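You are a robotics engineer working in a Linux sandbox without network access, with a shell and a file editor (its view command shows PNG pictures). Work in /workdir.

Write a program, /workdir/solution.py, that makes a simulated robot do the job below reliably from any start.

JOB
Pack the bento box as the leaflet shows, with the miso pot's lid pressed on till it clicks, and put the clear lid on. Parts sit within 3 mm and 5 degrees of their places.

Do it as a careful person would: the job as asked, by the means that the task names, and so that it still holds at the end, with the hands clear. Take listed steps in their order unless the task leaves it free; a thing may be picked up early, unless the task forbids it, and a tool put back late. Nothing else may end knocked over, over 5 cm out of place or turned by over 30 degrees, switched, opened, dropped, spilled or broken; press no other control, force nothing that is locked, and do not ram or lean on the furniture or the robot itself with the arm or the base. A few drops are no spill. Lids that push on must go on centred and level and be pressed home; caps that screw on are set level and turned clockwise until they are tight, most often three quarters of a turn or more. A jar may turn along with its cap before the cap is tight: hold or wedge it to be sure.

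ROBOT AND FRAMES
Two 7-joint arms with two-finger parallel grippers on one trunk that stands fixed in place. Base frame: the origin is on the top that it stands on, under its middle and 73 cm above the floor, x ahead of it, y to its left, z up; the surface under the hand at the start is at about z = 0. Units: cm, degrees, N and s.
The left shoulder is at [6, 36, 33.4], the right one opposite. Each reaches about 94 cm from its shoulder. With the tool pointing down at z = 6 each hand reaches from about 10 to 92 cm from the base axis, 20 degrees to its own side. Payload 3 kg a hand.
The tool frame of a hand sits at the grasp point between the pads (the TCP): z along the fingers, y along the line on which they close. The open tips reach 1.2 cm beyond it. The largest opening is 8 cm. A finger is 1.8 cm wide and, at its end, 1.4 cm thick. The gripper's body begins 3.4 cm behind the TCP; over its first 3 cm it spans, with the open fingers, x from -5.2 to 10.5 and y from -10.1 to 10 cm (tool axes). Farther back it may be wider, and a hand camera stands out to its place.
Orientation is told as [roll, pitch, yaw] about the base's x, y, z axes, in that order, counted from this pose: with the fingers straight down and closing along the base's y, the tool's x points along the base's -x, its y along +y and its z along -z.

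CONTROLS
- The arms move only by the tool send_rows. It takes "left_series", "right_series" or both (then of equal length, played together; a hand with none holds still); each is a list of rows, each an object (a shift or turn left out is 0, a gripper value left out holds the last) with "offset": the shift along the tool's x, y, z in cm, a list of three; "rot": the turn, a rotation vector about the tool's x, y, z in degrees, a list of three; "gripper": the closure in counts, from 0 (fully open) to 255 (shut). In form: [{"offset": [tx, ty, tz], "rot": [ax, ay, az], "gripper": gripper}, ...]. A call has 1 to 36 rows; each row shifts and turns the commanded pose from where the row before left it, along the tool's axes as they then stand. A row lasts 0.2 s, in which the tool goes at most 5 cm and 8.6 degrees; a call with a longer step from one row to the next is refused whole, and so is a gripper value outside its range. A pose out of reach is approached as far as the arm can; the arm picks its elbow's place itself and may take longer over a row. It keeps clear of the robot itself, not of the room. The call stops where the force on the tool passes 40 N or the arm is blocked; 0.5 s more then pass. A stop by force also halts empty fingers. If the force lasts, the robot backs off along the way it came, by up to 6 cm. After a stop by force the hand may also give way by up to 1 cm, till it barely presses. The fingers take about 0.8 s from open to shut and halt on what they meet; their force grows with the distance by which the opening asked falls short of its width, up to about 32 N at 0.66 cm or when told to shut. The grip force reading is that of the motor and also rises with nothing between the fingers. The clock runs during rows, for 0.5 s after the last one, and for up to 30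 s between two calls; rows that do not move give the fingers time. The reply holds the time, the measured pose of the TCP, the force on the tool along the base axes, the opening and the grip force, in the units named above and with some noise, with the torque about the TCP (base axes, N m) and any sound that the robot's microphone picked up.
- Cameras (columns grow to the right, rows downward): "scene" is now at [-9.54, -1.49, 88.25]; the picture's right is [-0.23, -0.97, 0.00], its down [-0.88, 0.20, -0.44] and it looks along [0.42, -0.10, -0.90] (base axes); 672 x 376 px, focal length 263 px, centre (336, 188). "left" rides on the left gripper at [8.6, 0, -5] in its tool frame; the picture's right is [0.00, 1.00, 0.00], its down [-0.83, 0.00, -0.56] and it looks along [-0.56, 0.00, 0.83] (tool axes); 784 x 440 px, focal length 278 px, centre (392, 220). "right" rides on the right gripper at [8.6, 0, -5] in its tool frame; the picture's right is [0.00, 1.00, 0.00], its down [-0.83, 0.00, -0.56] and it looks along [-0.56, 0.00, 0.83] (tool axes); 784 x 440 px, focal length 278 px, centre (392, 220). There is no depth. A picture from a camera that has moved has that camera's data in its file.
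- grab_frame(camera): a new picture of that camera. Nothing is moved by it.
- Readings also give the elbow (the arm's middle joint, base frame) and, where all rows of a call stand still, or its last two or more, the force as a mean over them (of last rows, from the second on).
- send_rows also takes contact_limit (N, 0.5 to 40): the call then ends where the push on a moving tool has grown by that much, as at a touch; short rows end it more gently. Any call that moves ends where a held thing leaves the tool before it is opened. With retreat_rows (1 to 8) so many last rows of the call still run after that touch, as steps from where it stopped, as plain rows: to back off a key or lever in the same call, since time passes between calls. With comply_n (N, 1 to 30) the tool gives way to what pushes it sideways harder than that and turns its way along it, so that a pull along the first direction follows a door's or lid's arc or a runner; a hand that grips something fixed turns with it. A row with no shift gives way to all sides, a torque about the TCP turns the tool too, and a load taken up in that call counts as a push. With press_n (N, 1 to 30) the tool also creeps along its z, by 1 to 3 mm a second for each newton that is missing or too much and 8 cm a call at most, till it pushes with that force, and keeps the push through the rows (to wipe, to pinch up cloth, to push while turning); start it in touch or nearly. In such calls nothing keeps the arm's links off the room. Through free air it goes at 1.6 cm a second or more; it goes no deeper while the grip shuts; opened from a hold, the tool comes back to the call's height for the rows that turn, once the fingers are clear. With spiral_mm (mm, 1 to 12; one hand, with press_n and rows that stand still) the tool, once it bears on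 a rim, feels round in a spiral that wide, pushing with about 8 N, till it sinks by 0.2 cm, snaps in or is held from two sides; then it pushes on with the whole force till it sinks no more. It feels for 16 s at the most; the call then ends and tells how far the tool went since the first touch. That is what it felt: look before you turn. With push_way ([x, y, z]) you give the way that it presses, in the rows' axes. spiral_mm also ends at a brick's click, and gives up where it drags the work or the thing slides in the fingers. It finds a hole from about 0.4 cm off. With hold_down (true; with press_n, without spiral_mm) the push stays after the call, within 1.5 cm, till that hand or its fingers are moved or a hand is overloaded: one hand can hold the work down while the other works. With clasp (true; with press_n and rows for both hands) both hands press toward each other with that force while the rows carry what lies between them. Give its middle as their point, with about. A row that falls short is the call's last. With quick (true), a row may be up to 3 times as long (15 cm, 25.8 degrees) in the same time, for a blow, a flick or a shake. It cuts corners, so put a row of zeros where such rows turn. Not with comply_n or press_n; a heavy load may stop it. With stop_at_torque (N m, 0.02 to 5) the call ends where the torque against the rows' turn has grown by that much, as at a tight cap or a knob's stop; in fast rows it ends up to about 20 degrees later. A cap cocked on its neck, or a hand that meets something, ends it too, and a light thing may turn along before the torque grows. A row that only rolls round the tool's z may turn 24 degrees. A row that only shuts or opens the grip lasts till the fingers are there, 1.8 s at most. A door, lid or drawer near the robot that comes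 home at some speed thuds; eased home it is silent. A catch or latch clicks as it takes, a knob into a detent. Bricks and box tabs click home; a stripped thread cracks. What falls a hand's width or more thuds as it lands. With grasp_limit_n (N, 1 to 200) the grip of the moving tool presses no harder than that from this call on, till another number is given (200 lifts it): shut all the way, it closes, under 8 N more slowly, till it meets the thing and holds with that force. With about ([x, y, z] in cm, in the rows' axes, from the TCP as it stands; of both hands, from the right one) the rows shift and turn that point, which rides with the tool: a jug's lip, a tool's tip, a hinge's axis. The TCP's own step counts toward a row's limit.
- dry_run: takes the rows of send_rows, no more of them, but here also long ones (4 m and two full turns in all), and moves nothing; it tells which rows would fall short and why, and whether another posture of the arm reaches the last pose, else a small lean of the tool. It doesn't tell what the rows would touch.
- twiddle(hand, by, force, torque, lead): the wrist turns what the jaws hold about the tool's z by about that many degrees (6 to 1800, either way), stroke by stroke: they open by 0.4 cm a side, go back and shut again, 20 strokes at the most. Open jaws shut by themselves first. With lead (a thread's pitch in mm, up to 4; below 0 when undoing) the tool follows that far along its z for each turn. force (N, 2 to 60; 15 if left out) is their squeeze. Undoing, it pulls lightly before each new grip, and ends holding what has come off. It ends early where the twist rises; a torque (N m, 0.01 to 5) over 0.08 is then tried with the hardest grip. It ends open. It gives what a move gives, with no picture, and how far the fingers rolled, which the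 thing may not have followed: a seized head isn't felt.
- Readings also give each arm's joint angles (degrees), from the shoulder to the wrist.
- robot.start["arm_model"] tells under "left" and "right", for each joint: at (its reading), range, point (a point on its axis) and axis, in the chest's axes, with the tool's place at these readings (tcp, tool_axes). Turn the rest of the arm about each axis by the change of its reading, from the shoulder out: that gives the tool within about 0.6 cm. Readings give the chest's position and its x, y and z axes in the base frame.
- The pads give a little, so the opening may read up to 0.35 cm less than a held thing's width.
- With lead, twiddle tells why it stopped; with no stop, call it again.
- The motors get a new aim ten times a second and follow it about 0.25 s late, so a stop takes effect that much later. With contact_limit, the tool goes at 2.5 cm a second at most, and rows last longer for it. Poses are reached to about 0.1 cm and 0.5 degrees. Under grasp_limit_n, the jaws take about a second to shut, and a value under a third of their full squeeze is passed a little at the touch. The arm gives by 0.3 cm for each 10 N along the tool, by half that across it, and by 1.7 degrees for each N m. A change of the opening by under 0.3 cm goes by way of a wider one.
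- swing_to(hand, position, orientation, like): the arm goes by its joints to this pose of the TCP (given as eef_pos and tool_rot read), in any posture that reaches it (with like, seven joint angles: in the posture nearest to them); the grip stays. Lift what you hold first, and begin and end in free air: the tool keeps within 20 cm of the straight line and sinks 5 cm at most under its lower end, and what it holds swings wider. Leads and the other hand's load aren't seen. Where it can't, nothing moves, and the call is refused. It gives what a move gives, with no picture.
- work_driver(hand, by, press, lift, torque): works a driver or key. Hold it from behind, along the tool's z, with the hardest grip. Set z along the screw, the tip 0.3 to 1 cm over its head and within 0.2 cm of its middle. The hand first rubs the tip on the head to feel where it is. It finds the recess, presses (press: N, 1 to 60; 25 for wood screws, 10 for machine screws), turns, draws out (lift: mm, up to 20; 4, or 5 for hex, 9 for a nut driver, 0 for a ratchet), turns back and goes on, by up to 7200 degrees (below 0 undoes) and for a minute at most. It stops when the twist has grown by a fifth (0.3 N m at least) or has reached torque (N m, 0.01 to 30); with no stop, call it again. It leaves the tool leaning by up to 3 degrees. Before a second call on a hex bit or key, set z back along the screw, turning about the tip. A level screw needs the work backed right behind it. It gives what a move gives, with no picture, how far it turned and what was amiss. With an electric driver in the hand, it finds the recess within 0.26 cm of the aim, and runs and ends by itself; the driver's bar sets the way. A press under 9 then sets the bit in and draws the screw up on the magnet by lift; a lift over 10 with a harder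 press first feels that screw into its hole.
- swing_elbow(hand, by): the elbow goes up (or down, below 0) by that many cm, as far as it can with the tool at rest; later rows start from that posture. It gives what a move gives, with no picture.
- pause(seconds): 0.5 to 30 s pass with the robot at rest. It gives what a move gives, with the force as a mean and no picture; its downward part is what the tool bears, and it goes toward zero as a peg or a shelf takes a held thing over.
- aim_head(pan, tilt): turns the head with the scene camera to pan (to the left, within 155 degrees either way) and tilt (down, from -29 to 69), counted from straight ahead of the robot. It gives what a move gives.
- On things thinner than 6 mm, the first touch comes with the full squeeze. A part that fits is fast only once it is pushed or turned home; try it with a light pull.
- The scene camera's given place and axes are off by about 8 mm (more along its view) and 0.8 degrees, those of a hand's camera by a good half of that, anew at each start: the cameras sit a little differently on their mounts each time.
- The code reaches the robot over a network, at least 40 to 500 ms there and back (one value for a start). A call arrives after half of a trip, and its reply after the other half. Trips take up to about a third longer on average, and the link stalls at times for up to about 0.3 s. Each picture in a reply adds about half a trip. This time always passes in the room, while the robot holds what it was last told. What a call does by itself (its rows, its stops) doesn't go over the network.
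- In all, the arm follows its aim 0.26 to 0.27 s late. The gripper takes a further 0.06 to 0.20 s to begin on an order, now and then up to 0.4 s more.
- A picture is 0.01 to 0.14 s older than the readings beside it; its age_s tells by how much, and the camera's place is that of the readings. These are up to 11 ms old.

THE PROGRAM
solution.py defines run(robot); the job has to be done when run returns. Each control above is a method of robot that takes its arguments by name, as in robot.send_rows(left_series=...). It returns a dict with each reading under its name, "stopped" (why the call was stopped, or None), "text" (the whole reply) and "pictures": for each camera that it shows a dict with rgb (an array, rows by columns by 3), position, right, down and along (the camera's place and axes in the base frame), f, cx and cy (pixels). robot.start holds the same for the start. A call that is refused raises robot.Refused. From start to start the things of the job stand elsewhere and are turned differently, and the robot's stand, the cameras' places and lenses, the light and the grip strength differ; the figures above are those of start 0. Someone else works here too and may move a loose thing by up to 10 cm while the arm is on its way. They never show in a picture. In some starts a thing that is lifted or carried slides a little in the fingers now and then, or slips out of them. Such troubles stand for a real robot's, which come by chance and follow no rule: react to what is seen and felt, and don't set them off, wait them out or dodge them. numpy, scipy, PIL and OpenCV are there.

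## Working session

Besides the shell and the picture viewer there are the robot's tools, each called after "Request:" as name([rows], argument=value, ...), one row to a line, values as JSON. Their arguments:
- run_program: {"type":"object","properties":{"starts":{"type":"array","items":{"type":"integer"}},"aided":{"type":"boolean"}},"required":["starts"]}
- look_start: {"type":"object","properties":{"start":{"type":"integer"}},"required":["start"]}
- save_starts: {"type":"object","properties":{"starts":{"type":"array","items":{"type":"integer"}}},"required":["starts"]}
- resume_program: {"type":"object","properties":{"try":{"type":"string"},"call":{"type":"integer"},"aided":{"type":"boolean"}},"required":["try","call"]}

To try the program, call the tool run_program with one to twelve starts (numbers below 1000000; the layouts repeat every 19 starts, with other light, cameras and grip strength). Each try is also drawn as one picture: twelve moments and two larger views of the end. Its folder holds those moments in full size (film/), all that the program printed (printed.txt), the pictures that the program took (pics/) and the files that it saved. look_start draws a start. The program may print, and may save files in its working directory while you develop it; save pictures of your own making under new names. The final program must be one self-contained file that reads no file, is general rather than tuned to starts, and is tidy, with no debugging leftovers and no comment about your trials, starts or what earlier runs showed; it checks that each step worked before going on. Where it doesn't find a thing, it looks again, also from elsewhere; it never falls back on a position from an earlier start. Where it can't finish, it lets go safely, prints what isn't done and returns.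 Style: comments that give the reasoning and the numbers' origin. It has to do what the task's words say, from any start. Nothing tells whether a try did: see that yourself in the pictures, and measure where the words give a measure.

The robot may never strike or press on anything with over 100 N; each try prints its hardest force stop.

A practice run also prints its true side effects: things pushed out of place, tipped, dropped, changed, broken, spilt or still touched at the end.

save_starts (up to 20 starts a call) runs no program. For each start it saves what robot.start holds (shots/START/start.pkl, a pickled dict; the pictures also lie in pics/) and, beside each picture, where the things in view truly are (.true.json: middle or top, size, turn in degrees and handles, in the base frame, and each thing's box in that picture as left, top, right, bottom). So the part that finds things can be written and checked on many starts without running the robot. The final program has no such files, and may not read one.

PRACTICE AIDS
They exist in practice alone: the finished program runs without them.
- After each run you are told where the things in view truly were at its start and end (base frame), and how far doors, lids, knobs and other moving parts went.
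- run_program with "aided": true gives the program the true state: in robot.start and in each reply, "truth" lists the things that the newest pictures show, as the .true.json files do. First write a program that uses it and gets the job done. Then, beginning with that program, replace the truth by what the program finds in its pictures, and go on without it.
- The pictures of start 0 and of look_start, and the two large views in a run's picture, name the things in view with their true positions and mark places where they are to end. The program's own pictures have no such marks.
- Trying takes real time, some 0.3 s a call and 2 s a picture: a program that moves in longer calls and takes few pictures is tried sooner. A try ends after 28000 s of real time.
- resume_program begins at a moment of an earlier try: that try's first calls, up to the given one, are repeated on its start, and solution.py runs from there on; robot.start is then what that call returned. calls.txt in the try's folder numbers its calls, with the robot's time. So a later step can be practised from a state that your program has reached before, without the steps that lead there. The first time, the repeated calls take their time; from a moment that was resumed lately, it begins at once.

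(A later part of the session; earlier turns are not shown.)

```bash
cd /workdir; for s in 105 106 110; do echo "=== $s"; cat runs/055_start$s/printed.txt | tail -5; grep -v '^   \[pic' runs/055_start$s/notes.txt | sed -n '/INJECT/,$p' | grep -v '   box\|   slot [TF]\|aside' | cut -c1-190 | tail -52; done
```

```text
=== 105
Stopped: not found: short divider
found bento lid [ 23.08 -26.72   0.   -95.82] 1.00 err [-0.12 -0.02  0.    0.18]
found pot lid [ 46.83  -3.09   0.   -90.  ] 0.9988057
found green side cup [ 46.41  19.23   0.   -90.  ] 0.99178463 err [ 0.01 -0.07  0.    0.  ]
found orange side cup [ 46.15  10.12   0.   -90.  ] 0.9124858 err [-0.05  0.12  0.    0.  ]
found omelette slice [ 28.08  35.01   0.8  -84.52] 0.90374875 err [-0.02  0.11  0.   -0.52]
found omelette slice [ 28.74  28.57   0.8  -83.06] 0.74997866 err [-0.06  0.07  0.    0.94]
found sushi roll [ 20.83  34.27   0.8  -83.73] 1.00 err [0.03 0.07 0.   0.27]
found sushi roll [ 21.51  27.82   0.8  -83.51] 1.00 err [0.01 0.12 0.   0.49]
found rice roll [ 36.92  29.44   0.8  -83.75] 1.00 err [0.02 0.14 0.   0.25]
found rice roll [ 36.27  35.9    0.8  -84.84] 0.92 err [-0.03  0.1   0.   -0.84]
found rice roll [ 35.59  42.35   0.8  -85.16] 0.87 err [-0.01  0.15  0.   -1.16]
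found miso pot [ 44.31   2.79   0.   -90.  ] 0.9834105 err [ 0.01 -0.01  0.    0.  ]
found long divider [ 41.69 -21.24   1.   -84.11] 0.50347674 err [ 10.79 -24.64   0.5   -0.11] tilt 12
found cherry tomato [ 20.16  40.91   0.8  -90.  ] 0.929684 err [0.06 0.11 0.   0.  ]
found meatball [ 27.42  41.72   0.8  -90.  ] 1 err [0.02 0.12 0.   0.  ]
Traceback (most recent call last):
  File "solution.py", line 2863, in run
    stage()
    ~~~~~^^
  File "solution.py", line 2808, in pack
    self.advance()
    ~~~~~~~~~~~~^^
  File "solution.py", line 2854, in advance
    super().advance()
    ~~~~~~~~~~~~~~~^^
  File "solution.py", line 2793, in advance
    if (nearly or self.bring(thing, aim)) and self.settle(thing, place):
                  ~~~~~~~~~~^^^^^^^^^^^^
  File "solution.py", line 2156, in bring
    held, put = self.rescue(thing, goal)
                ~~~~~~~~~~~^^^^^^^^^^^^^
  File "solution.py", line 2389, in rescue
    self.make_room(thing)
    ~~~~~~~~~~~~~~^^^^^^^
  File "solution.py", line 2368, in make_room
    handled = next((what for how, what in means if how(what)), None)
  File "solution.py", line 2368, in <genexpr>
    handled = next((what for how, what in means if how(what)), None)
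                                                   ~~~^^^^^^
  File "solution.py", line 2321, in slide_out
    return self.drag(thing, {thing: self.ways_out(thing)})
           ~~~~~~~~~^^^^^^^^^^^^^^^^^^^^^^^^^^^^^^^^^^^^^^
  File "solution.py", line 2345, in drag
    self.find(thing)
    ~~~~~~~~~^^^^^^^
  File "solution.py", line 1800, in find
    self.survey()
    ~~~~~~~~~~~^^
  File "solution.py", line 1646, in survey
    raise Trouble('not found: ' + ', '.join(part.name for part in wanted))
<run_path>.Trouble: not found: short divider

=== 106
Stopped: operands could not be broadcast together with shapes (4,) (6,) 
   hover [18.67  0.13  0.    0.42] 0.57
   shut [-0.02 -0.01 -0.02  0.05  0.4   0.  ] 0.31
   carried 0.30 slide [-7.57 -9.85 -6.23 -2.5 ] tilt 0
   pressed 0.04
RESULT long divider true [ 7.33  9.8  -0.5  -2.12] tilt 0 top 3.8
BRING short divider [ 44.72 -35.85   1.   -96.81] right [ 44.72 -35.85   4.3   83.19   0.     0.  ] 1.80 put [ 27.17  -4.63   3.8  172.12   0.     0.  ]
   ends short divider
   ends short divider
   ends short divider
   FIND short divider
   slot plainness 0.00 [0.01]
   search 0.48 [ 33.71 -20.07   1.74] true [26.8, -7.6, 2.4] yaw -98 tilt 0
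   slot plainness 0.13 [0.21 0.01 0.5  0.04]
   slot plainness 0.06 [0.21 0.   0.46 0.04]
   examine short divider 0.24 [ 33.34 -25.73   1.77] [80.85 -0.11 11.24] tilt 11 true [26.8, -7.6, 2.4] yaw -98 tilt 0
   slot plainness 0.02 [0.07]
   search 0.47 [ 26.39 -15.19   1.79] true [26.8, -7.6, 2.4] yaw -98 tilt 0
   slot plainness 0.06 [0.99 0.92 0.92 0.82]
   slot plainness 0.05 [0.99 0.93 0.88 0.84]
   examine short divider 0.33 [ 28.58 -14.27   0.29] [-7.74  0.45 88.65] tilt 89 true [26.8, -7.6, 2.4] yaw -98 tilt 0
   found [ 36.5  -11.26   1.   -99.85] 0.6091774 err [ 9.7  -3.66  0.5  -1.85]
BRING short divider [ 36.5  -11.26   1.   -99.85] right fetch
Traceback (most recent call last):
  File "solution.py", line 2863, in run
    stage()
    ~~~~~^^
  File "solution.py", line 2808, in pack
    self.advance()
    ~~~~~~~~~~~~^^
  File "solution.py", line 2854, in advance
    super().advance()
    ~~~~~~~~~~~~~~~^^
  File "solution.py", line 2793, in advance
    if (nearly or self.bring(thing, aim)) and self.settle(thing, place):
                  ~~~~~~~~~~^^^^^^^^^^^^
  File "solution.py", line 2161, in bring
    self.make_room(things[RANDOM.integers(len(things))])
    ~~~~~~~~~~~~~~^^^^^^^^^^^^^^^^^^^^^^^^^^^^^^^^^^^^^^
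  File "solution.py", line 2368, in make_room
    handled = next((what for how, what in means if how(what)), None)
  File "solution.py", line 2368, in <genexpr>
    handled = next((what for how, what in means if how(what)), None)
                                                   ~~~^^^^^^
  File "solution.py", line 2321, in slide_out
    return self.drag(thing, {thing: self.ways_out(thing)})
                                    ~~~~~~~~~~~~~^^^^^^^
  File "solution.py", line 2299, in ways_out
    divider.pose = pose + np.r_[length * direction, 0, 0, 0]
                   ~~~~~^~~~~~~~~~~~~~~~~~~~~~~~~~~~~~~~~~~~
ValueError: operands could not be broadcast together with shapes (4,) (6,) 

=== 110
   INJECT long divider [ 36.86 -10.9    9.43  90.3   -0.1   -0.1 ]
   LOST [34.12 -5.88  9.51 89.1  -0.2  -0.2 ] 1.36
   FIND long divider
   slot plainness 0.28 [0.98 0.95 0.84 0.75]
   slot plainness 0.28 [0.96 0.96 0.79 0.76]
   examine long divider 0.59 [36.23 -7.88  3.74] [ 95.96  14.55 -85.4 ] tilt 86 true [36.2, -7.9, 3.8] yaw -84 tilt 88
   LIES [ 38.12  -7.72   3.59  95.96  14.55 -85.4 ] tilt 86
REVIEW
BRING long divider [ 38.12  -7.71   3.59  95.84  14.55 -85.4 ] right [ 36.92 -14.63   5.4   95.84  14.55   4.6 ] 5.40 put [32.    3.07 19.93  0.    0.   45.  ] rescue
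calibrated left [ 0.15  0.04 -0.12 -0.95  0.    0.18] [ 31.41  -0.42   0.   -91.98] 0.84
   shut [ 0.08 -0.02  0.05  0.36  0.05  0.1 ] 3.68
   HAND OVER [-0.02  0.08 -0.06 -0.    0.4  -0.6 ] 0.38 [ 0.13 -0.61  0.43] [-0.02 -0.02  0.04  0.1  -0.2  -0.1 ]
   carried 0.37 slide [ 0.02 -0.01 -0.05  0.  ] tilt 0
   pressed 0.03
RESULT long divider true [-0.    0.    0.   -0.06] tilt 0 top 4.3
BRING short divider [ 46.02 -38.84   1.   -84.57] right [ 46.02 -38.84   4.3   95.43   0.     0.  ] 1.80 put [ 31.46  -0.62   3.8  178.06   0.     0.  ]
   ends short divider err [ 0.02  0.03  0.   -0.45]
   hover [ 0.03  0.    0.   -0.07] 0.93
   shut [ 0.06 -0.01  0.01  0.25  0.    0.  ] 0.32
   INJECT short divider [ 33.45  -5.7    9.39 167.2    0.2   -0.1 ]
   LOST [ 31.5   -0.83   9.35 178.5    0.2    0.1 ] 1.32
   FIND short divider
   slot plainness 0.13 [0.97 0.94 0.74 0.77]
   slot plainness 0.21 [0.96 0.84 0.92 0.72]
   examine short divider 0.26 [39.34 -8.2   6.41] [-22.16  -9.48  98.2 ] tilt 98 true [31.1, -4.8, 4.5] yaw -23 tilt 85
   slot plainness 0.01 [0.07]
   search 0.46 [23.95  4.03  1.84] true [31.1, -4.8, 4.5] yaw -23 tilt 85
   slot plainness 0.12 [0.36 0.68 0.   0.16]
   slot plainness 0.11 [0.42 0.75 0.01 0.18]
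   examine short divider 0.44 [23.76 -4.26  1.79] [-92.08  -0.71 156.42] tilt 156 true [31.1, -4.8, 4.5] yaw -23 tilt 85
```

```bash
cd /workdir; for s in 105 106; do echo "=== $s"; sed -n '/^BRING/,/^found bento\|^Traceback/p' runs/055_start$s/notes.txt | grep -v '   box\|   slot [TF]\|aside\|look_round' | cut -c1-190 | head -75; done; tail -5 runs/055_start110/trace.txt | cut -c1-200; tail -3 runs/055_start110/calls.txt; tail -4 runs/055_start110/notes.txt; ls runs/055_start110
```

```text
=== 105
BRING long divider [ 45.53 -22.72   1.   -84.52] right [ 45.53 -22.72   4.3   95.48   0.     0.  ] 1.80 put [28.93  5.62  3.8  97.65  0.    0.  ]
   [pic 11 call 28 t 57 see_divider]
   ends long divider err [ 0.    0.05  0.   -0.55]
   ends short divider err [ 0.04  0.02  0.   -0.48]
   [pic 12 call 30 t 62 sight]
   hover [ 0.17  0.02  0.   -0.04] 0.96
   shut [-0.01  0.05  0.06  0.05  0.2  -0.1 ] 0.38
   INJECT long divider [31.64  1.05  9.38 97.2   0.   -0.2 ]
   [pic 13 call 37 t 76 lost]
   LOST [28.89  5.69  9.45 97.6   0.2  -0.1 ] 1.35
   FIND long divider
   [pic 14 call 40 t 80 locate_box]
   slot plainness 0.06 [0.96 0.98 0.85 0.77]
   slot plainness 0.09 [0.91 0.89 0.95 0.71]
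   examine long divider 0.29 [24.08 -6.97  0.05] [98.26  0.01 89.98] tilt 90 true [31.2, 2.5, 4.9] yaw -83 tilt 13
   [pic 19 call 54 t 104 find]
   slot plainness 0.01 [0.07]
   search 0.45 [21.47  5.55  2.76] true [31.2, 2.5, 4.9] yaw -83 tilt 13
   slot plainness 0.36 [0.31 0.63 0.23 0.23]
   slot plainness 0.12 [0.4  0.7  0.29 0.13]
   examine long divider 0.19 [27.74 23.36  1.97] [ 100.69    1.34 -174.  ] tilt 174 true [31.2, 2.5, 4.9] yaw -83 tilt 13
   [pic 24 call 66 t 129 find]
   slot plainness 0.04 [0.14]
   search 0.45 [21.37  6.65  1.64] true [31.2, 2.5, 4.9] yaw -83 tilt 13
   slot plainness 0.15 [0.29 0.01 0.65 0.1 ]
   slot plainness 0.14 [0.31 0.01 0.69 0.1 ]
   examine long divider 0.23 [27.83 27.01  1.91] [-81.96  -4.6   -0.1 ] tilt 5 true [31.2, 2.5, 4.9] yaw -83 tilt 13
   [pic 29 call 76 t 150 find]
   slot plainness 0.02 [0.07]
   search 0.20 [32.01 -7.74  3.81] true [31.2, 2.5, 4.9] yaw -83 tilt 13
   [pic 30 call 78 t 157 find]
   slot plainness 0.00 [0.01]
   search 0.48 [31.84 -6.35  2.15] true [31.2, 2.5, 4.9] yaw -83 tilt 13
   slot plainness 0.03 [0.91 0.99 0.82 0.74]
   examine long divider 0.35 [35.41  6.24  0.07] [-82.67   0.02  89.59] tilt 90 true [31.2, 2.5, 4.9] yaw -83 tilt 13
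   [pic 35 call 89 t 181 find]
   slot plainness 0.09 [0.35]
   slot plainness 0.05 [0.28]
   search 0.33 [ 25.88 -12.81   3.24] true [31.2, 2.5, 4.9] yaw -83 tilt 13
   [pic 36 call 91 t 186 find]
   slot plainness 0.00 [0.]
   search 0.41 [30.15  2.7   3.08] true [31.2, 2.5, 4.9] yaw -83 tilt 13
   slot plainness 0.13 [0.01 0.27 0.52 0.14]
   slot plainness 0.17 [0.07 0.19 0.51 0.08]
   examine long divider 0.25 [28.43 30.39  1.82] [94.82  0.42  4.15] tilt 4 true [31.2, 2.5, 4.9] yaw -83 tilt 13
   [pic 41 call 101 t 207 find]
   slot plainness 0.16 [0.32]
   slot plainness 0.17 [0.29]
   search 0.30 [30.02 20.62  2.86] true [31.2, 2.5, 4.9] yaw -83 tilt 13
   <102> the right forearm leant on something, up to 97 N | hardest press of base, trunk or arm so far: 65 N | stopped in row 6 (right hand): the arm was blocked (forearm on something outsid
   [pic 42 call 105 t 216 find]
   slot plainness 0.04 [0.14]
   search 0.20 [ 36.86 -10.64   4.95] true [31.2, 2.5, 4.9] yaw -83 tilt 13
   [pic 43 call 107 t 222 find]
   slot plainness 0.01 [0.2]
   search 0.47 [36.7  -0.98  2.02] true [31.2, 2.5, 4.9] yaw -83 tilt 13
   slot plainness 0.15 [0.16 0.42 0.39 0.26]
   slot plainness 0.14 [0.16 0.41 0.41 0.27]
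   examine long divider 0.48 [31.16  2.51  4.85] [-82.68 -12.78  -1.42] tilt 13 true [31.2, 2.5, 4.9] yaw -83 tilt 13
   slot plainness 0.04 [0.99 0.93 0.83 0.83]
   slot plainness 0.13 [0.96 0.9  0.76 0.88]
   examine long divider 0.39 [ 38.   -13.16   0.18] [97.62 -0.02 93.99] tilt 94 true [31.2, 2.5, 4.9] yaw -83 tilt 13
   LIES [ 36.12 -13.41   0.2   97.62   0.    90.  ] tilt 90
REVIEW
   [pic 52 call 125 t 258 locate_box]
   DRAG long divider [ 38.   -13.16   0.2 ] [ 38.   -13.16   1.6   97.67   0.     0.  ] [-0.05 -1.2 ] 16.84
 [-0.04 -1.18 -0.36  0.03 -0.4  -0.1 ]
   FIND long divider
   [pic 53 call 134 t 281 locate_box]
   slot plainness 0.10 [0.1  0.4  0.12 0.5 ]
   slot plainness 0.04 [0.98 0.74 0.93 0.88]
   examine long divider 0.06 [ 32.09 -14.79   1.83] [ 87.89  -5.28 -68.91] tilt 69 true [30.9, 3.4, 4.8] yaw -84 tilt 12
   [pic 58 call 144 t 298 find]
   slot plainness 0.02 [0.13]
   search 0.41 [30.38  4.62  2.34] true [30.9, 3.4, 4.8] yaw -84 tilt 12
=== 106
BRING long divider [ 48.3  -36.33   1.   -96.77] right [ 48.3  -36.33   4.3   83.23   0.     0.  ] 1.80 put [27.26 -4.47  3.8  82.04  0.    0.  ]
   [pic 11 call 28 t 64 see_divider]
   ends long divider err [ 0.04 -0.05  0.    0.24]
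   ends short divider err [-0.02 -0.03  0.    0.31]
   [pic 12 call 30 t 70 sight]
   hover [0.08 0.   0.   0.02] 0.84
   shut [-0.04 -0.13  0.1  -0.24  0.1   0.2 ] 0.33
   INJECT long divider [ 36.09 -13.25   9.56  82.6    0.1    0.1 ]
   [pic 13 call 37 t 86 lost]
   LOST [32.35 -9.12  9.57 82.5   0.2   0.1 ] 1.34
   FIND long divider
   [pic 14 call 40 t 90 locate_box]
   slot plainness 0.05 [0.73 0.96 0.59 0.47]
   slot plainness 0.06 [0.67 0.86 0.58 0.38]
   examine long divider 0.37 [ 19.25 -14.46   0.89] [82.49  0.09 67.37] tilt 67 true [35.9, -13.2, 1.9] yaw -100 tilt 0
   slot plainness 0.04 [0.99 0.88 0.96 0.89]
   slot plainness 0.08 [0.99 0.81 0.93 0.92]
   examine long divider 0.27 [ 34.18 -15.05   0.35] [ -8.22   0.55 -81.25] tilt 81 true [35.9, -13.2, 1.9] yaw -100 tilt 0
   [pic 23 call 58 t 125 find]
   slot plainness 0.11 [0.23]
   slot plainness 0.04 [0.21]
   search 0.24 [22.41 12.57  1.42] true [35.9, -13.2, 1.9] yaw -100 tilt 0
   [pic 24 call 60 t 131 find]
   slot plainness 0.04 [0.19]
   search 0.44 [20.35 -3.5   2.14] true [35.9, -13.2, 1.9] yaw -100 tilt 0
   slot plainness 0.11 [0.78 0.78 0.53 0.82]
   slot plainness 0.14 [0.73 0.84 0.51 0.7 ]
   examine long divider 0.32 [35.98 12.42  0.47] [ -97.3    -0.01 -102.91] tilt 103 true [35.9, -13.2, 1.9] yaw -100 tilt 0
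   [pic 29 call 70 t 155 find]
   slot plainness 0.00 [0.01]
   search 0.54 [ 35.3  -14.8    2.17] true [35.9, -13.2, 1.9] yaw -100 tilt 0
   slot plainness 0.11 [0.48 0.3  0.77 0.18]
   slot plainness 0.07 [0.16 0.01 0.49 0.17]
   examine long divider 0.25 [ 33.45 -25.66   1.8 ] [  80.38    0.18 -171.55] tilt 172 true [35.9, -13.2, 1.9] yaw -100 tilt 0
   [pic 34 call 80 t 180 find]
   slot plainness 0.02 [0.05]
   search 0.44 [19.49 -2.7   1.77] true [35.9, -13.2, 1.9] yaw -100 tilt 0
   slot plainness 0.10 [0.85 0.81 0.59 0.87]
   slot plainness 0.14 [0.74 0.84 0.51 0.71]
   examine long divider 0.33 [36.06 12.45  0.43] [ 82.51  -0.   101.51] tilt 102 true [35.9, -13.2, 1.9] yaw -100 tilt 0
   [pic 39 call 91 t 205 find]
   slot plainness 0.00 [0.01]
   search 0.50 [36.44 -9.64  3.14] true [35.9, -13.2, 1.9] yaw -100 tilt 0
   slot plainness 0.15 [0.29 0.13 0.66 0.  ]
   slot plainness 0.10 [0.28 0.11 0.64 0.01]
   examine long divider 0.26 [ 33.12 -25.72   1.74] [  80.36   -0.05 -161.42] tilt 161 true [35.9, -13.2, 1.9] yaw -100 tilt 0
   [pic 44 call 101 t 229 find]
   slot plainness 0.04 [0.14]
   search 0.28 [22.27  6.2   4.  ] true [35.9, -13.2, 1.9] yaw -100 tilt 0
   [pic 45 call 103 t 235 find]
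   slot plainness 0.00 [0.01]
   search 0.59 [ 35.65 -11.94   2.34] true [35.9, -13.2, 1.9] yaw -100 tilt 0
   slot plainness 0.08 [0.43 0.   0.34 0.69]
   slot plainness 0.08 [0.43 0.   0.34 0.69]
   examine long divider 0.36 [ 25.6  -14.43   1.86] [171.56  -0.89  34.78] tilt 35 true [35.9, -13.2, 1.9] yaw -100 tilt 0
   slot plainness 0.04 [0.99 0.89 0.84 0.88]
   slot plainness 0.07 [0.96 0.88 0.78 0.9 ]
   examine long divider 0.23 [ 48.03 -16.63   0.1 ] [172.73  -0.31 -88.3 ] tilt 88 true [35.9, -13.2, 1.9] yaw -100 tilt 0
   [pic 54 call 121 t 273 find]
   slot plainness 0.00 [0.01]
   search 0.59 [ 35.8  -14.69   2.54] true [35.9, -13.2, 1.9] yaw -100 tilt 0
   slot plainness 0.14 [0.41 0.24 0.72 0.11]
   slot plainness 0.07 [0.29 0.1  0.61 0.03]
   examine long divider 0.23 [ 33.12 -25.7    1.73] [-99.44  -0.   162.09] tilt 162 true [35.9, -13.2, 1.9] yaw -100 tilt 0
   [pic 59 call 132 t 300 find]
   slot plainness 0.00 [0.01]
   search 0.34 [18.76 -4.59  2.26] true [35.9, -13.2, 1.9] yaw -100 tilt 0
   [pic 60 call 134 t 307 find]
   slot plainness 0.00 [0.02]
   search 0.57 [ 35.66 -14.82   3.73] true [35.9, -13.2, 1.9] yaw -100 tilt 0
   slot plainness 0.05 [0.96 0.78 0.96 0.84]
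   slot plainness 0.04 [1.   0.85 0.91 0.9 ]
   examine long divider 0.12 [ 35.61 -15.21   0.14] [-8.11  0.41 89.89] tilt 90 true [35.9, -13.2, 1.9] yaw -100 tilt 0
   [pic 65 call 144 t 331 survey]
   [pic 66 call 146 t 335 survey]
180 t313 swing r look_from/lift_elbow/swing n0 at [  6.9   4.   22.  134.8   0.    0.1] e [  0.26   9.91  -1.34  -0.2  -30.5    0.1 ] o7.97 F [ 0.2 -0.2  0.1] J [ 86 -15   2 154   1  42 -47] 
181 t314 send_ r look_round/look_from/travel n5 at [  4.7  -3.8  22.8 134.8  22.6  -0.3] e [ 0.74  3.18 -0.3  -0.1  -9.4  -0.3 ] o7.97 F [-0.9  0.3 -0.4] J [ 88 -20  11 154 -11  64 -30] 
183 t317 send_ r look_round/look_from/travel n9 at [ 33.4  -8.1  26.2 134.8   5.    0.3] e [ 0.18 -0.01  0.02 -0.1   0.    0.3 ] o7.97 F [ 0.8 -0.3 -0.3] J [ 68 -23 -21 152 -17  52 -75] 
185 t319 swing r travel/lift_elbow/swing n0 at [ 34.   -7.4  22.  134.9   0.   -0.1] e [ 0.74  0.73 -4.26  0.   -5.   -0.1 ] o7.97 F [-0.4 -0.6 -0.4] J [ 45 -15   0 154   0  41 -89] 
186 t321 send_ r look_round/look_from/travel n9 at [ 26.2  15.6  23.2 134.7  32.1   0.1] e [-0.28  0.06  0.08 -0.2   0.1   0.1 ] o7.97 F [0.7 0.3 0.5] J [ 58  18  21 110 -34  76 -41] 
185 318.7 s swing_to
186 321.1 s send_rows
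187 321.1 s grab_frame
   [pic 54 call 178 t 310 look_round]
   [pic 55 call 182 t 314 look_round]
   [pic 56 call 184 t 317 look_round]
   [pic 57 call 187 t 321 look_round]
calls.txt
film
film.png
log.pkl
notes.txt
pics
printed.txt
solution.py
trace.txt
```

```bash
cd /workdir; sed -n '/^def between_ends/,/^def [a-z_]*(/p' src/20_vision.py; sed -n '/^def fit/,/^def [a-z_]*(/p' src/20_vision.py; cat tools/last.py tools/rec.sh; dmesg 2>/dev/null | tail -3; free -m
```

```text
def between_ends(view, part, pose):
    """A divider's pose slid to midway between its ends. None unless both are seen.

    Glare can pale an end too much for `fit`, but it stays redder than the table.
    """
    shifts, falls = np.arange(-3, 3.01, 0.02), []
    for end in (-1, 1):
        line = np.c_[end * part.size[0] / 2 + shifts, 0 * shifts, 0 * shifts + part.size[2]]
        pixels = view.project(placed(pose, line))[None]
        red, green, _ = view.sample(view.rgb, pixels)[0].T + 1e-3
        fall = -end * gaussian_filter1d((red - green) / (red + green), 5, order=1)
        falls.append(np.maximum(fall, 0) * view.sample(view.clear, pixels)[0])
    both = np.sqrt(falls[0] * falls[1])
    return compose(pose, np.array([shifts[both.argmax()], 0, 0, 0])) if both.max() > 0.004 else None


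def table_colour(view, known=None):
def fit(view, part, pose, free=(0, 1, 3), reach=0.6, strict=True):
    """Moves the `free` numbers of a pose till the outlines lie on the picture's edges.

    Gives the pose and its support.
    """
    pose, free, look = np.array(pose, float), list(free), LOOKS[part]
    for reach in (reach, reach * 0.6, min(reach * 0.35, 0.2), 0.15):
        edges = find_edges(view, pose, look.bodies, max(reach, 2 * look.lumps))
        if len(edges.points) < 10:
            return pose, 0.0

        def residuals(change):
            moved = pose.copy()
            moved[free] += change
            # The small pull keeps in place what the visible edges leave open.
            return np.append(misfit(edges, moved), 0.2 * change)
        scale = max(0.5 + 3 * (reach - 0.15), look.lumps * pixels_per_cm(view, pose))
        pose[free] += least_squares(residuals, np.zeros(len(free)), loss='cauchy',
                                    f_scale=scale, max_nfev=12).x
    return pose, support(edges, pose, part, strict)


def filling_turn(view, pose):
"""crops of the last look_round's first picture of some runs"""
import sys,glob,cv2,numpy as np
ims=[]
for r in sys.argv[1:]:
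    k=-4
    if ':' in r: r,k=r.split(':');k=int(k)
    f=sorted(glob.glob('/workdir/runs/%s/pics/*_*.png'%r),key=lambda f:int(f.split('/')[-1].split('_')[0]));f=[x for x in f if '/000_' not in x]
    im=cv2.imread(f[k]);cv2.putText(im,'%s %d'%(r,k),(4,16),0,.55,(0,255,255),1);ims.append(im)
ims+=[0*ims[0]]*(len(ims)%2)
cv2.imwrite('/workdir/view/m.png',np.vstack([np.hstack(ims[i:i+2]) for i in range(0,len(ims),2)]))
#!/bin/bash
# the story of each mishap in a run
grep -E "BRING|RIGHTING|FIND|LOST|LIES|examine|DRAG|search|MISSED|PUT BACK|BLOCKED|   found|HAND OVER|INJECT|REVIEW|NO NUDGE" /workdir/runs/$1/notes.txt | awk '/^BRING/{ if (n>0) printf "%s", buf; buf=$0 "\n"; n=($0 ~ /fetch|rescue/); next} {buf=buf $0 "\n"; if ($0 !~ /REVIEW/) n++} END{ if (n>0) printf "%s", buf}' | sed -E 's/ +/ /g' | cut -c1-${2:-190}
               total        used        free      shared  buff/cache   available
Mem:            3984         342        3621          13         248        3642
Swap:              0           0           0
```

```bash
cd /workdir; sed -n '/^9[5-9] /,/^107 /p' runs/055_start105/trace.txt | cut -c1-520; grep -l 'leant' runs/0[3-5]*/notes.txt; grep -h 'leant' runs/0[3-5]*/notes.txt | cut -c1-200
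```

```text
96 t196 send_ r look_round/look_from/travel n9 at [20.7  2.8 26.3  0.   4.8  0.3] e [ 0.01  0.1   0.11  0.   -0.2   0.3 ] o8.02 F [-0.4  0.1  0.2] J [ 77 -17  -9 148   2  51  66] 
98 t199 send_ r look_round/look_from/travel n9 at [ 42.3 -13.2  23.1   0.1  31.9   0.2] e [ 0.04  0.06 -0.05  0.1  -0.1   0.2 ] o8.02 F [0.2 0.4 0.1] J [ 59   5 -34 127  16  79  18] 
100 t207 send_ r find/look_from/travel n2 at [ 48.7 -18.1  22.8   0.1  34.    0.1] e [ 0.14 -0.12 -0.17  0.1  -0.2   0.1 ] o8.02 F [-0.2 -0.5  0. ] J [ 55  16 -39 116  18  86   7] 
102 t211 send_ r find/look_from/travel n6 at [ 34.2 -30.3  22.6   0.1  34.   -0.4] e [ 1.93  1.73 -0.42  0.1  -0.2  -0.4 ] o8.02 F [ 0.5 -0.9 -0.9] J [ 51 -20 -42 150  -6  79  17] the right forearm leant on something, up to 97 N | hardest press of base, trunk or arm so far: 65 N | stopped in row 6 (right hand): the arm was blocked (forearm on something outside)
103 t214 swing r look_from/lift_elbow/swing n0 at [ 45.2 -28.   22.    0.    0.1  -0.1] e [ 11.01   2.29  -0.53  -0.1  -33.9    0.3 ] o8.02 F [ 0.1 -0.9 -0.6] J [ 11 -15   0 154   0  42  12] the right forearm leant on something, up to 21 N | hardest press of base, trunk or arm so far: 65 N
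104 t216 send_ r find/look_from/travel n6 at [ 32.2 -32.   22.9   0.   34.1   0.1] e [-0.04 -0.05 -0.1   0.   -0.1   0.1 ] o8.02 F [0.8 0.3 0.8] J [ 10 -19  -4 153   3  79   5] hardest press of base, trunk or arm so far: 65 N
106 t222 send_ r find/look_from/travel n12 at [26.3  8.  21.   0.  34.2  0. ] e [0.02 0.04 0.01 0.   0.   0.  ] o8.02 F [-0.5 -0.1  0.8] J [ 34  10  22 125  26  67  42] hardest press of base, trunk or arm so far: 65 N
108 t226 send_ r look_down_on/look_from/travel n6 at [42.5 -1.2 23.8  0.1 24.1 -0.1] e [-0.01 -0.23 -0.07  0.1   0.1  -0.1 ] o8.02 F [ 0.  -0.3  0.2] J [ 26  10  13 119  13  71  33] hardest press of base, trunk or arm so far: 65 N
110 t228 send_ r look_round/look_from/travel n6 at [48.8 15.  23.2  0.2 31.7  0. ] e [ 0.03 -0.02  0.04  0.2  -0.3   0.  ] o8.02 F [-0.2  0.   0.4] J [33 43 16 71 12 90 44] hardest press of base, trunk or arm so far: 65 N
112 t231 send_ r look_round/look_from/travel n9 at [27.1 -1.  26.2 -0.2  4.9  0. ] e [-0.13 -0.01 -0.07 -0.2  -0.1   0.  ] o8.02 F [-0.5 -0.1  0. ] J [ 36 -18  21 148  13  53  48] hardest press of base, trunk or arm so far: 65 N
114 t234 send_ r look_round/look_from/travel n9 at [ 48.7 -16.9  23.2   0.   32.1   0. ] e [-0.08  0.05  0.06  0.    0.1   0.  ] o8.02 F [-0.7  0.2 -0.2] J [ 19  11   0 117  10  82  16] hardest press of base, trunk or arm so far: 65 N
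116 t242 send_ r look_down_on/look_from/travel n6 at [37.   2.6 23.8  0.2 23.9  0. ] e [ 0.01  0.14 -0.04  0.2  -0.1   0.  ] o8.02 F [ 0.2 -0.5  0.3] J [ 33   7  13 123  16  68  37] hardest press of base, trunk or arm so far: 65 N
118 t244 send_ r look_round/look_from/travel n6 at [43.1 18.6 23.1  0.2 32.2  0. ] e [-0.09  0.1  -0.02  0.2   0.2   0.  ] o8.02 F [-0.5  0.8  0.9] J [40 40 13 76 16 86 47] hardest press of base, trunk or arm so far: 65 N
120 t247 send_ r look_round/look_from/travel n9 at [21.8  2.7 26.4 -0.2  4.8  0.3] e [ 0.14  0.15  0.17 -0.2  -0.2   0.3 ] o8.02 F [-0.2  0.5 -0.2] J [ 47 -17  19 147  13  52  57] hardest press of base, trunk or arm so far: 65 N
122 t250 send_ r look_round/look_from/travel n9 at [ 43.3 -13.4  23.    0.   31.9   0.1] e [ 0.03  0.04 -0.13  0.   -0.1   0.1 ] o8.02 F [ 1.1 -1.9  0. ] J [ 29   6  -4 126  14  79  19] hardest press of base, trunk or arm so far: 65 N
124 t258 send_ r look_down_on/look_from/travel n6 at [33.3  5.7 17.1  0.  34.1  0.2] e [ 0.11  0.05  0.12  0.   -0.1   0.2 ] o8.02 F [-0.1  0.8  0.2] J [ 44  17   5 120  25  68  34] hardest press of base, trunk or arm so far: 65 N
126 dry_run right drag/choose/can_follow every row is in reach
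127 t266 send_ r slide_out/drag/travel n20 at [ 38.  -13.    8.4  97.7   0.1   0. ] e [-0.01  0.15 -0.09  0.03  0.1   0.  ] o0.00 F [ 0.4 -0.9  0.8] J [ 30   7   6 157  -3  16 -60] hardest press of base, trunk or arm so far: 65 N
128 t269 send_ r drag/stroke/feel_to n12 at [ 38.  -13.2   2.7  97.7   0.1   0. ] e [0.03 0.06 0.05 0.07 0.2  0.  ] o0.00 F [-0.5  0.  -0.5] J [ 32  19   2 155  -7   7 -57] hardest press of base, trunk or arm so far: 65 N
129 t270 send_ r drag/stroke/trim n1 at [ 38.  -13.2   2.6  97.7   0.1   0. ] e [0.02 0.11 0.01 0.09 0.27 0.  ] o0.00 F [-0.1 -0.3  0.2] J [ 32  19   2 154  -7   6 -57] hardest press of base, trunk or arm so far: 65 N
130 t273 send_ r drag/stroke/feel_to n14 at [ 38.  -13.2   1.2  97.7  -0.4   0. ] e [ 0.01  0.11  0.64  0.13 -0.14  0.  ] o0.00 F [-0.3 -0.7  2. ] J [ 31  22   2 154  -7   4 -57] hardest press of base, trunk or arm so far: 65 N | stopped in row 12 (right hand): the force on the tool changed by as much as was asked; the commanded pose now lies on the row's line, as far along as the tool got
131 t276 send_ r drag/stroke/drag n15 at [ 38.  -14.3   1.2  97.7  -0.4  -0.1] e [ 0.02  0.02  0.01  0.    0.   -0.1 ] o0.00 F [1.1 2.1 3.2] J [ 30  22   2 155  -8   3 -58] hardest press of base, trunk or arm so far: 65 N
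132 t278 send_ r drag/stroke/rise n5 at [ 37.9 -14.5   8.3  97.7  -0.4   0. ] e [-0.03 -0.16 -0.16  0.    0.    0.1 ] o0.00 F [ 0.5 -0.5  0.4] J [ 24   6   9 159  -2  15 -62] hardest press of base, trunk or arm so far: 65 N
133 t281 send_ r look_down_on/look_from/travel n9 at [28.2 10.  16.8 97.3 34.4 -0.2] e [-0.11  0.12 -0.21 -0.4   0.2  -0.2 ] o7.99 F [-0.3  0.   0.6] J [ 53  25  19 109 -22  80 -15] hardest press of base, trunk or arm so far: 65 N
135 t283 send_ r look_down_on/look_from/travel n6 at [37.1 -8.1 23.9 97.7 24.  -0.1] e [-0.07 -0.1   0.01 -0.    0.   -0.1 ] o7.99 F [0.4 0.  0.8] J [ 37  -6  12 139 -19  64 -38] hardest press of base, trunk or arm so far: 65 N
137 t286 send_ r look_round/look_from/travel n6 at [20.6 -4.  23.  97.9 32.2  0.2] e [ 0.09 -0.05 -0.18  0.2   0.2   0.2 ] o7.99 F [ 0.1 -0.1 -0.2] J [ 48  -8  24 142 -11  75 -21] hardest press of base, trunk or arm so far: 65 N
139 t289 send_ r look_round/look_from/travel n9 at [ 39.2 -23.2  25.9  97.6   4.9   0.2] e [-0.02 -0.03 -0.3  -0.1  -0.1   0.2 ] o7.99 F [ 0.  -0.2 -0.1] J [ 33 -28 -11 158 -12  52 -66] hardest press of base, trunk or arm so far: 65 N
141 t292 send_ r look_round/look_from/travel n9 at [52.2  0.3 22.9 97.8 32.1  0.3] e [ 0.04 -0.07 -0.23  0.1   0.1   0.3 ] o7.99 F [ 0.6  0.6 -0.2] J [ 43  25   4 100 -26  79 -41] hardest press of base, trunk or arm so far: 65 N
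143 t298 send_ r look_down_on/look_from/travel n6 at [37.1 -8.  18.6 97.4 24.1 -0.3] e [-0.13 -0.05 -0.23 -0.3   0.1  -0.3 ] o7.99 F [-0.6  0.6  0.4] J [ 41   0   7 141 -22  57 -34] hardest press of base, trunk or arm so far: 65 N
145 t303 send_ r look_down_on/look_from/travel n6 at [29.5 10.4 23.9 97.4 24.2 -0.1] e [-0.13 -0.   -0.   -0.3   0.2  -0.1 ] o7.99 F [-0.1  0.7  0.4] J [ 55  14  13 113 -15  76 -22] hardest press of base, trunk or arm so far: 65 N
147 t305 send_ r look_round/look_from/travel n7 at [16.9 11.7 23.2 97.5 30.4 -0.1] e [ 3.9  -2.73  0.1  -0.2  -1.6  -0.1 ] o7.99 F [ 0.2 -0.6  0.5] J [ 62  15  20 113 -13  83 -10] hardest press of base, trunk or arm so far: 65 N
148 t307 swing r look_from/lift_elbow/swing n0 at [16.9 11.7 22.  97.6 -0.1  0.1] e [  0.04   0.01  -1.22   0.1  -30.5    0.2 ] o7.99 F [-0.5 -0.3  0. ] J [ 71  -1   6 138   0  43 -21] hardest press of base, trunk or arm so far: 65 N
149 t308 send_ r look_round/look_from/travel n6 at [14.5 12.  22.9 97.6 23.8 -0.1] e [ 1.53 -2.43 -0.22 -0.1  -8.2  -0.1 ] o7.99 F [0.3 0.1 0. ] J [ 78  10   5 119  -7  74 -12] hardest press of base, trunk or arm so far: 65 N
151 t311 send_ r look_round/look_from/travel n8 at [31.7 -4.6 26.1 98.   4.8  0. ] e [ 0.09  0.14 -0.08  0.3  -0.2   0.  ] o7.99 F [-1.1  0.  -0.4] J [ 62 -18 -10 148  -8  53 -40] hardest press of base, trunk or arm so far: 65 N
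153 t314 send_ r look_round/look_from/travel n9 at [44.6 18.9 23.  97.7 31.7  0.2] e [ 0.03  0.18 -0.15 -0.   -0.3   0.2 ] o7.99 F [-0.7  0.6 -0.1] J [ 66  47  -9  63 -13  96 -38] hardest press of base, trunk or arm so far: 65 N
155 t319 send_ r find/look_from/travel n20 at [42.3 -4.9 30.8  0.2 34.2  0.2] e [-0.    0.09 -0.15  0.2   0.    0.2 ] o7.99 F [-0.2  0.5  0.7] J [ 56   7 -24 112  20  91  26] hardest press of base, trunk or arm so far: 65 N
157 t328 send_ r look_down_on/look_from/travel n6 at [27.9  3.8 23.8  0.1 24.1  0.1] e [ 0.04  0.03 -0.07  0.1   0.1   0.1 ] o7.99 F [-0.3  0.4 -0.1] J [ 66  -1 -12 133  22  64  42] hardest press of base, trunk or arm so far: 65 N
159 t331 send_ r look_round/look_from/travel n6 at [34.  20.  23.   0.2 32.   0.3] e [-0.05  0.18 -0.15  0.2   0.    0.3 ] o7.99 F [-0.4 -0.2  0.1] J [ 65  30 -11  91  32  81  43] hardest press of base, trunk or arm so far: 65 N
161 t334 send_ r look_round/look_from/travel n9 at [12.6  3.9 26.1 -0.1  4.8  0.1] e [ 0.1   0.11 -0.09 -0.1  -0.2   0.1 ] o7.99 F [-0.4 -0.4  1. ] J [ 80 -19  -2 150   6  50  76] hardest press of base, trunk or arm so far: 65 N
163 t337 send_ r look_round/look_from/travel n9 at [ 34.1 -12.1  23.    0.5  32.    0.6] e [ 0.07  0.07 -0.1   0.5   0.    0.6 ] o7.99 F [ 0.9 -0.6  0.8] J [ 67  -8 -34 141  14  73  26] hardest press of base, trunk or arm so far: 65 N
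165 t347 send_ r find/look_from/travel n6 at [ 44.5 -32.7  24.9   0.   34.4   0.2] e [ 0.17  0.32 -0.05  0.    0.2   0.2 ] o7.99 F [-0.2 -0.5  0.2] J [ 50   0 -46 130   2  85   3] hardest press of base, trunk or arm so far: 65 N
167 t354 send_ r find/look_from/travel n15 at [35.1 20.2 25.   0.  34.4 -0.1] e [-0.18  0.25 -0.02  0.    0.2  -0.1 ] o7.99 F [ 0.1  0.4 -0.9] J [ 72  34 -23  85  38  90  41] hardest press of base, trunk or arm so far: 65 N
169 t359 send_ r look_down_on/look_from/travel n6 at [27.7  3.3 23.9  0.1 24.3  0.5] e [0.09 0.08 0.06 0.1  0.3  0.5 ] o7.99 F [0.1 0.2 0.5] J [ 82  -2 -28 134  21  64  42] hardest press of base, trunk or arm so far: 65 N
171 t362 send_ r look_round/look_from/travel n6 at [33.8 19.3 23.2  0.4 31.9  0.2] e [-0.02  0.08  0.04  0.4  -0.1   0.2 ] o7.99 F [ 0.4 -0.2 -0.5] J [ 75  31 -24  92  37  84  39] hardest press of base, trunk or arm so far: 65 N
173 t365 send_ r look_round/look_from/travel n9 at [12.3  3.4 26.3 -0.1  4.8  0.5] e [-0.01  0.12  0.05 -0.1  -0.2   0.5 ] o7.99 F [-0.3  0.3  0. ] J [ 94 -21 -14 151   0  50  80] hardest press of base, trunk or arm so far: 65 N
175 t368 send_ r look_round/look_from/travel n9 at [ 33.9 -12.7  23.3   0.1  32.1   0.4] e [ 0.06 -0.02  0.13  0.1   0.1   0.4 ] o7.99 F [ 0.   0.  -0.8] J [ 82 -11 -50 142  10  73  30] hardest press of base, trunk or arm so far: 65 N
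177 t380 send_ r find/look_from/travel n9 at [48.4  8.1 24.9  0.  34.3 -0.1] e [-0.14  0.1  -0.1   0.    0.1  -0.1 ] o7.99 F [ 0.1  0.3 -0.8] J [ 69  40 -41  82  40 100  23] hardest press of base, trunk or arm so far: 65 N
179 t387 send_ r find/look_from/travel n6 at [40.4 24.7 20.7 -0.1 34.2 -0.1] e [ 0.04  0.17 -0.24 -0.1   0.   -0.1 ] o7.99 F [-0.4  0.3 -0.7] J [ 72  54 -34  61  50  99  40] hardest press of base, trunk or arm so far: 65 N
181 t391 send_ r look_down_on/look_from/travel n6 at [35.8  4.8 23.6  0.3 24.1  0.5] e [-0.22  0.17 -0.25  0.3   0.1   0.5 ] o7.99 F [-0.6  0.1 -0.5] J [ 97  13 -51 121  29  72  31] hardest press of base, trunk or arm so far: 65 N
183 t395 send_ r look_round/look_from/travel n6 at [42.1 20.8 23.   0.3 32.   0.3] e [-0.14  0.22 -0.1   0.3   0.    0.3 ] o7.99 F [-0.4  0.2  0.4] J [ 74  47 -37  70  47  97  35] hardest press of base, trunk or arm so far: 65 N
185 t398 send_ r look_round/look_from/travel n9 at [20.8  4.7 26.2 -0.2  4.8  0.2] e [ 0.06  0.11  0.02 -0.2  -0.2   0.2 ] o7.99 F [-0.4  1.5 -0.5] J [111 -18 -42 144 -10  51  77] hardest press of base, trunk or arm so far: 65 N
187 t401 send_ r look_round/look_from/travel n9 at [ 42.2 -10.8  23.    0.5  32.1   0.6] e [-0.09  0.52 -0.1   0.5   0.1   0.6 ] o7.99 F [-0.2 -0.3 -0.1] J [ 138  -19 -106  126    0   76   35] hardest press of base, trunk or arm so far: 65 N
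189 t413 swing r travel/lift_elbow/swing n0 at [ 42.3 -11.4  22.    0.   -0.1   0. ] e [  0.01  -0.01  -1.14   0.   -32.1    0.  ] o7.99 F [-0.3  0.7  0.4] J [ 33  -9   1 147   0  42  34] hardest press of base, trunk or arm so far: 65 N
190 t416 send_ r find/look_from/travel n6 at [ 48.6 -18.   23.    0.1  34.1   0.2] e [-0.03  0.04  0.05  0.1  -0.1   0.2 ] o7.99 F [-0.7  0.7 -0.2] J [ 26  12  -8 117  12  84  13] hardest press of base, trunk or arm so far: 65 N
192 t421 send_ r find/look_from/travel n6 at [ 32.2 -32.   22.9   0.   33.9   0.3] e [-0.05  0.05 -0.04  0.   -0.3   0.3 ] o7.99 F [-0.1  0.  -0.8] J [ 18 -20 -12 154   1  79   8] hardest press of base, trunk or arm so far: 65 N
194 t427 send_ r find/look_from/travel n12 at [26.2  7.9 21.   0.  34.1 -0.1] e [-0.14 -0.09  0.    0.   -0.1  -0.1 ] o7.99 F [ 0.4 -0.5  0.9] J [ 42  10  14 126  28  68  41] hardest press of base, trunk or arm so far: 65 N
196 t432 send_ r look_down_on/look_from/travel n4 at [41.2  7.7 23.9  0.  24.1 -0.2] e [-0.03 -0.02 -0.    0.    0.1  -0.2 ] o7.99 F [-0.1  0.8 -0.5] J [ 41  18   6 108  16  73  39] hardest press of base, trunk or arm so far: 65 N
198 t435 send_ r look_round/look_from/travel n4 at [45.8 21.  23.   0.  31.8 -0.2] e [ 0.07 -0.14 -0.1   0.   -0.2  -0.2 ] o7.99 F [ 0.3  0.4 -0.8] J [43 49  8 60 17 93 48] hardest press of base, trunk or arm so far: 65 N
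200 t440 send_ r look_round/look_from/travel n8 at [26.1  7.5 26.  -0.2  5.   0. ] e [ 0.12 -0.18 -0.17 -0.2   0.    0.  ] o7.99 F [ 0.7 -0.1 -0.5] J [ 52  -5  12 136   7  52  60] hardest press of base, trunk or arm so far: 65 N
202 t443 send_ r look_round/look_from/travel n9 at [47.3 -8.5 23.1  0.1 32.1  0.1] e [-0.19 -0.2  -0.02  0.1   0.1   0.1 ] o7.99 F [-0.2  0.6  0.1] J [ 33  15  -5 113  16  82  21] hardest press of base, trunk or arm so far: 65 N
204 t453 send_ r look_down_on/look_from/travel n9 at [35.2 17.2 23.9 -0.1 23.9 -0.1] e [ 0.06 -0.16 -0.01 -0.1  -0.1  -0.1 ] o7.99 F [-0.4 -0.1 -0.3] J [ 52  23   4 100  19  72  48] hardest press of base, trunk or arm so far: 65 N
206 t456 send_ r look_round/look_from/travel n3 at [38.1 26.9 23.1  0.3 31.8  0.1] e [-0.16 -0.17 -0.01  0.3  -0.2   0.1 ] o7.99 F [-0.4 -0.2 -0.8] J [52 48  7 62 21 89 53] hardest press of base, trunk or arm so far: 65 N
208 t459 send_ r look_round/look_from/travel n7 at [19.7 17.2 26.2  0.2  5.   0.2] e [-0.17 -0.09  0.03  0.2   0.    0.2 ] o7.99 F [-0.1  0.   0. ] J [ 66   6   9 122   5  54  71] hardest press of base, trunk or arm so far: 65 N
210 t462 send_ r look_round/look_from/travel n10 at [41.4  1.3 23.2 -0.1 31.8  0.2] e [-0.06 -0.08  0.03 -0.1  -0.2   0.2 ] o7.99 F [-0.4 -0.2  0.1] J [ 47  15  -8 113  22  79  30] hardest press of base, trunk or arm so far: 65 N
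212 t472 send_ r find/look_from/travel n12 at [ 48.5 -40.1  26.8  -0.3  34.    0.1] e [-0.07 -0.12 -0.17 -0.3  -0.2   0.1 ] o7.99 F [-0.2 -0.2 -0.3] J [ 21   5 -26 120  -1  89  -5] hardest press of base, trunk or arm so far: 65 N
214 t478 send_ r survey/look_from/travel n9 at [42.4 -5.1 30.9 -0.3 34.  -0.2] e [ 0.06 -0.08 -0.06 -0.3  -0.2  -0.2 ] o7.99 F [0.3 0.  0.1] J [ 38   7  -5 112  18  91  28] hardest press of base, trunk or arm so far: 65 N
216 t482 send_ r survey/look_from/travel n9 at [ 44.1 -33.3  25.   -0.2  34.    0.1] e [-0.23 -0.26  0.05 -0.2  -0.2   0.1 ] o7.99 F [ 0.7  0.3 -0.4] J [ 21  -1 -18 131   2  84   3] hardest press of base, trunk or arm so far: 65 N
218 t486 send_ r survey/look_from/travel n15 at [35.4 19.9 24.9 -0.1 34.1 -0.1] e [ 0.09 -0.08 -0.04 -0.1  -0.1  -0.1 ] o7.99 F [-0.2 -0.9  0.9] J [49 31  7 87 24 83 48] hardest press of base, trunk or arm so far: 65 N
220 t501 send_ r survey/look_from/travel n6 at [48.4  7.8 25.  -0.1 34.1  0.1] e [-0.15 -0.2   0.06 -0.1  -0.1   0.1 ] o7.99 F [-1.   0.1 -0.4] J [37 32  2 85 20 91 35] hardest press of base, trunk or arm so far: 65 N
222 t504 send_ r survey/look_from/travel n6 at [40.1 24.4 21.1 -0.2 34.1 -0.2] e [-0.19 -0.08  0.12 -0.2  -0.1  -0.2 ] o7.99 F [ 0.6  0.  -0.4] J [48 48  8 64 21 89 50] hardest press of base, trunk or arm so far: 65 N
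224 t509 send_ r survey/look_from/travel n12 at [ 48.4 -18.2  22.6  -0.1  34.1   0.2] e [-0.13 -0.15 -0.35 -0.1  -0.1   0.2 ] o7.99 F [-0.4 -1.4  0.1] J [ 25  12  -7 118  12  84  13] hardest press of base, trunk or arm so far: 65 N
226 t512 send_ r survey/look_from/travel n6 at [ 32.1 -31.9  22.7  -0.1  34.    0.2] e [-0.18  0.13 -0.29 -0.1  -0.2   0.2 ] o7.99 F [-0.5  0.  -0.1] J [ 21 -20 -14 154   0  79   8] hardest press of base, trunk or arm so far: 65 N
228 t518 send_ r survey/look_from/travel n12 at [26.3  7.8 21.  -0.2 34.1  0. ] e [ 0.05 -0.16 -0.03 -0.2  -0.1   0.  ] o7.99 F [0.2 0.3 0.5] J [ 44  10  12 126  28  68  40] hardest press of base, trunk or arm so far: 65 N
230 t524 send_ r survey/look_from/travel n15 at [ 48.6 -40.1  27.1  -0.1  34.1   0. ] e [ 0.05 -0.07  0.09 -0.1  -0.1   0.  ] o7.99 F [ 0.  -0.4  0.1] J [ 11   5 -16 120  -1  89  -4] hardest press of base, trunk or arm so far: 65 N
232 t528 swing r withdraw/park/swing n0 at [ 50.1 -37.   58.    0.3   0.1   0.1] e [  1.5    2.97  31.     0.3  -34.1    0.1 ] o7.99 F [-0.2  0.7  0.4] J [ -1 -18   0 101   0  97  -2] hardest press of base, trunk or arm so far: 65 N
runs/039_start48/notes.txt
runs/041_start29/notes.txt
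runs/042_start21/notes.txt
runs/042_start29/notes.txt
runs/055_start102/notes.txt
runs/055_start105/notes.txt
   <249> the right forearm leant on something, up to 67 N | hardest press of base, trunk or arm so far: 38 N | stopped in row 16 (right hand): the arm was blocked (forearm on something outside); the c
   <155> the right forearm leant on something, up to 57 N | hardest press of base, trunk or arm so far: 38 N | stopped in row 7 (right hand): the arm was blocked (forearm on something outside); the co
   <525> the right forearm leant on something, up to 55 N | hardest press of base, trunk or arm so far: 38 N | stopped in row 18 (right hand): the arm was blocked (forearm on something outside); the c
   <911> the right forearm leant on something, up to 62 N | hardest press of base, trunk or arm so far: 44 N | stopped in row 19 (right hand): the arm was blocked (forearm on something outside); the c
   <273> the right forearm leant on something, up to 60 N | hardest press of base, trunk or arm so far: 58 N | stopped in row 6 (right hand): the arm was blocked (forearm on something outside); the co
   <322> the right forearm leant on something, up to 24 N | hardest press of base, trunk or arm so far: 58 N | stopped in row 1 (right hand): the arm was blocked (forearm on something outside); the co
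   <323> the right forearm leant on something, up to 23 N | hardest press of base, trunk or arm so far: 58 N | stopped in row 2 (right hand): the arm was blocked (forearm on something outside); the co
   <324> the right forearm leant on something, up to 30 N | hardest press of base, trunk or arm so far: 58 N | stopped in row 1 (right hand): the arm was blocked
   <325> the right forearm leant on something, up to 19 N | hardest press of base, trunk or arm so far: 58 N | stopped (right hand): the arm was blocked
   <326> the right forearm leant on something, up to 33 N | hardest press of base, trunk or arm so far: 58 N | stopped in row 1 (right hand): the arm was blocked
   <843> the right forearm leant on something, up to 22 N | stopped in row 16 (right hand): the arm was blocked (forearm on something outside); the commanded pose is now 
   <180> the right forearm leant on something, up to 94 N | hardest press of base, trunk or arm so far: 94 N | stopped in row 6 (right hand): the arm was blocked (forearm on something outside); the co
   <181> the right forearm leant on something, up to 61 N | hardest press of base, trunk or arm so far: 94 N | stopped (right hand): the arm was blocked (forearm on something outside); the commanded p
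   <102> the right forearm leant on something, up to 97 N | hardest press of base, trunk or arm so far: 65 N | stopped in row 6 (right hand): the arm was blocked (forearm on something outside); the co
```

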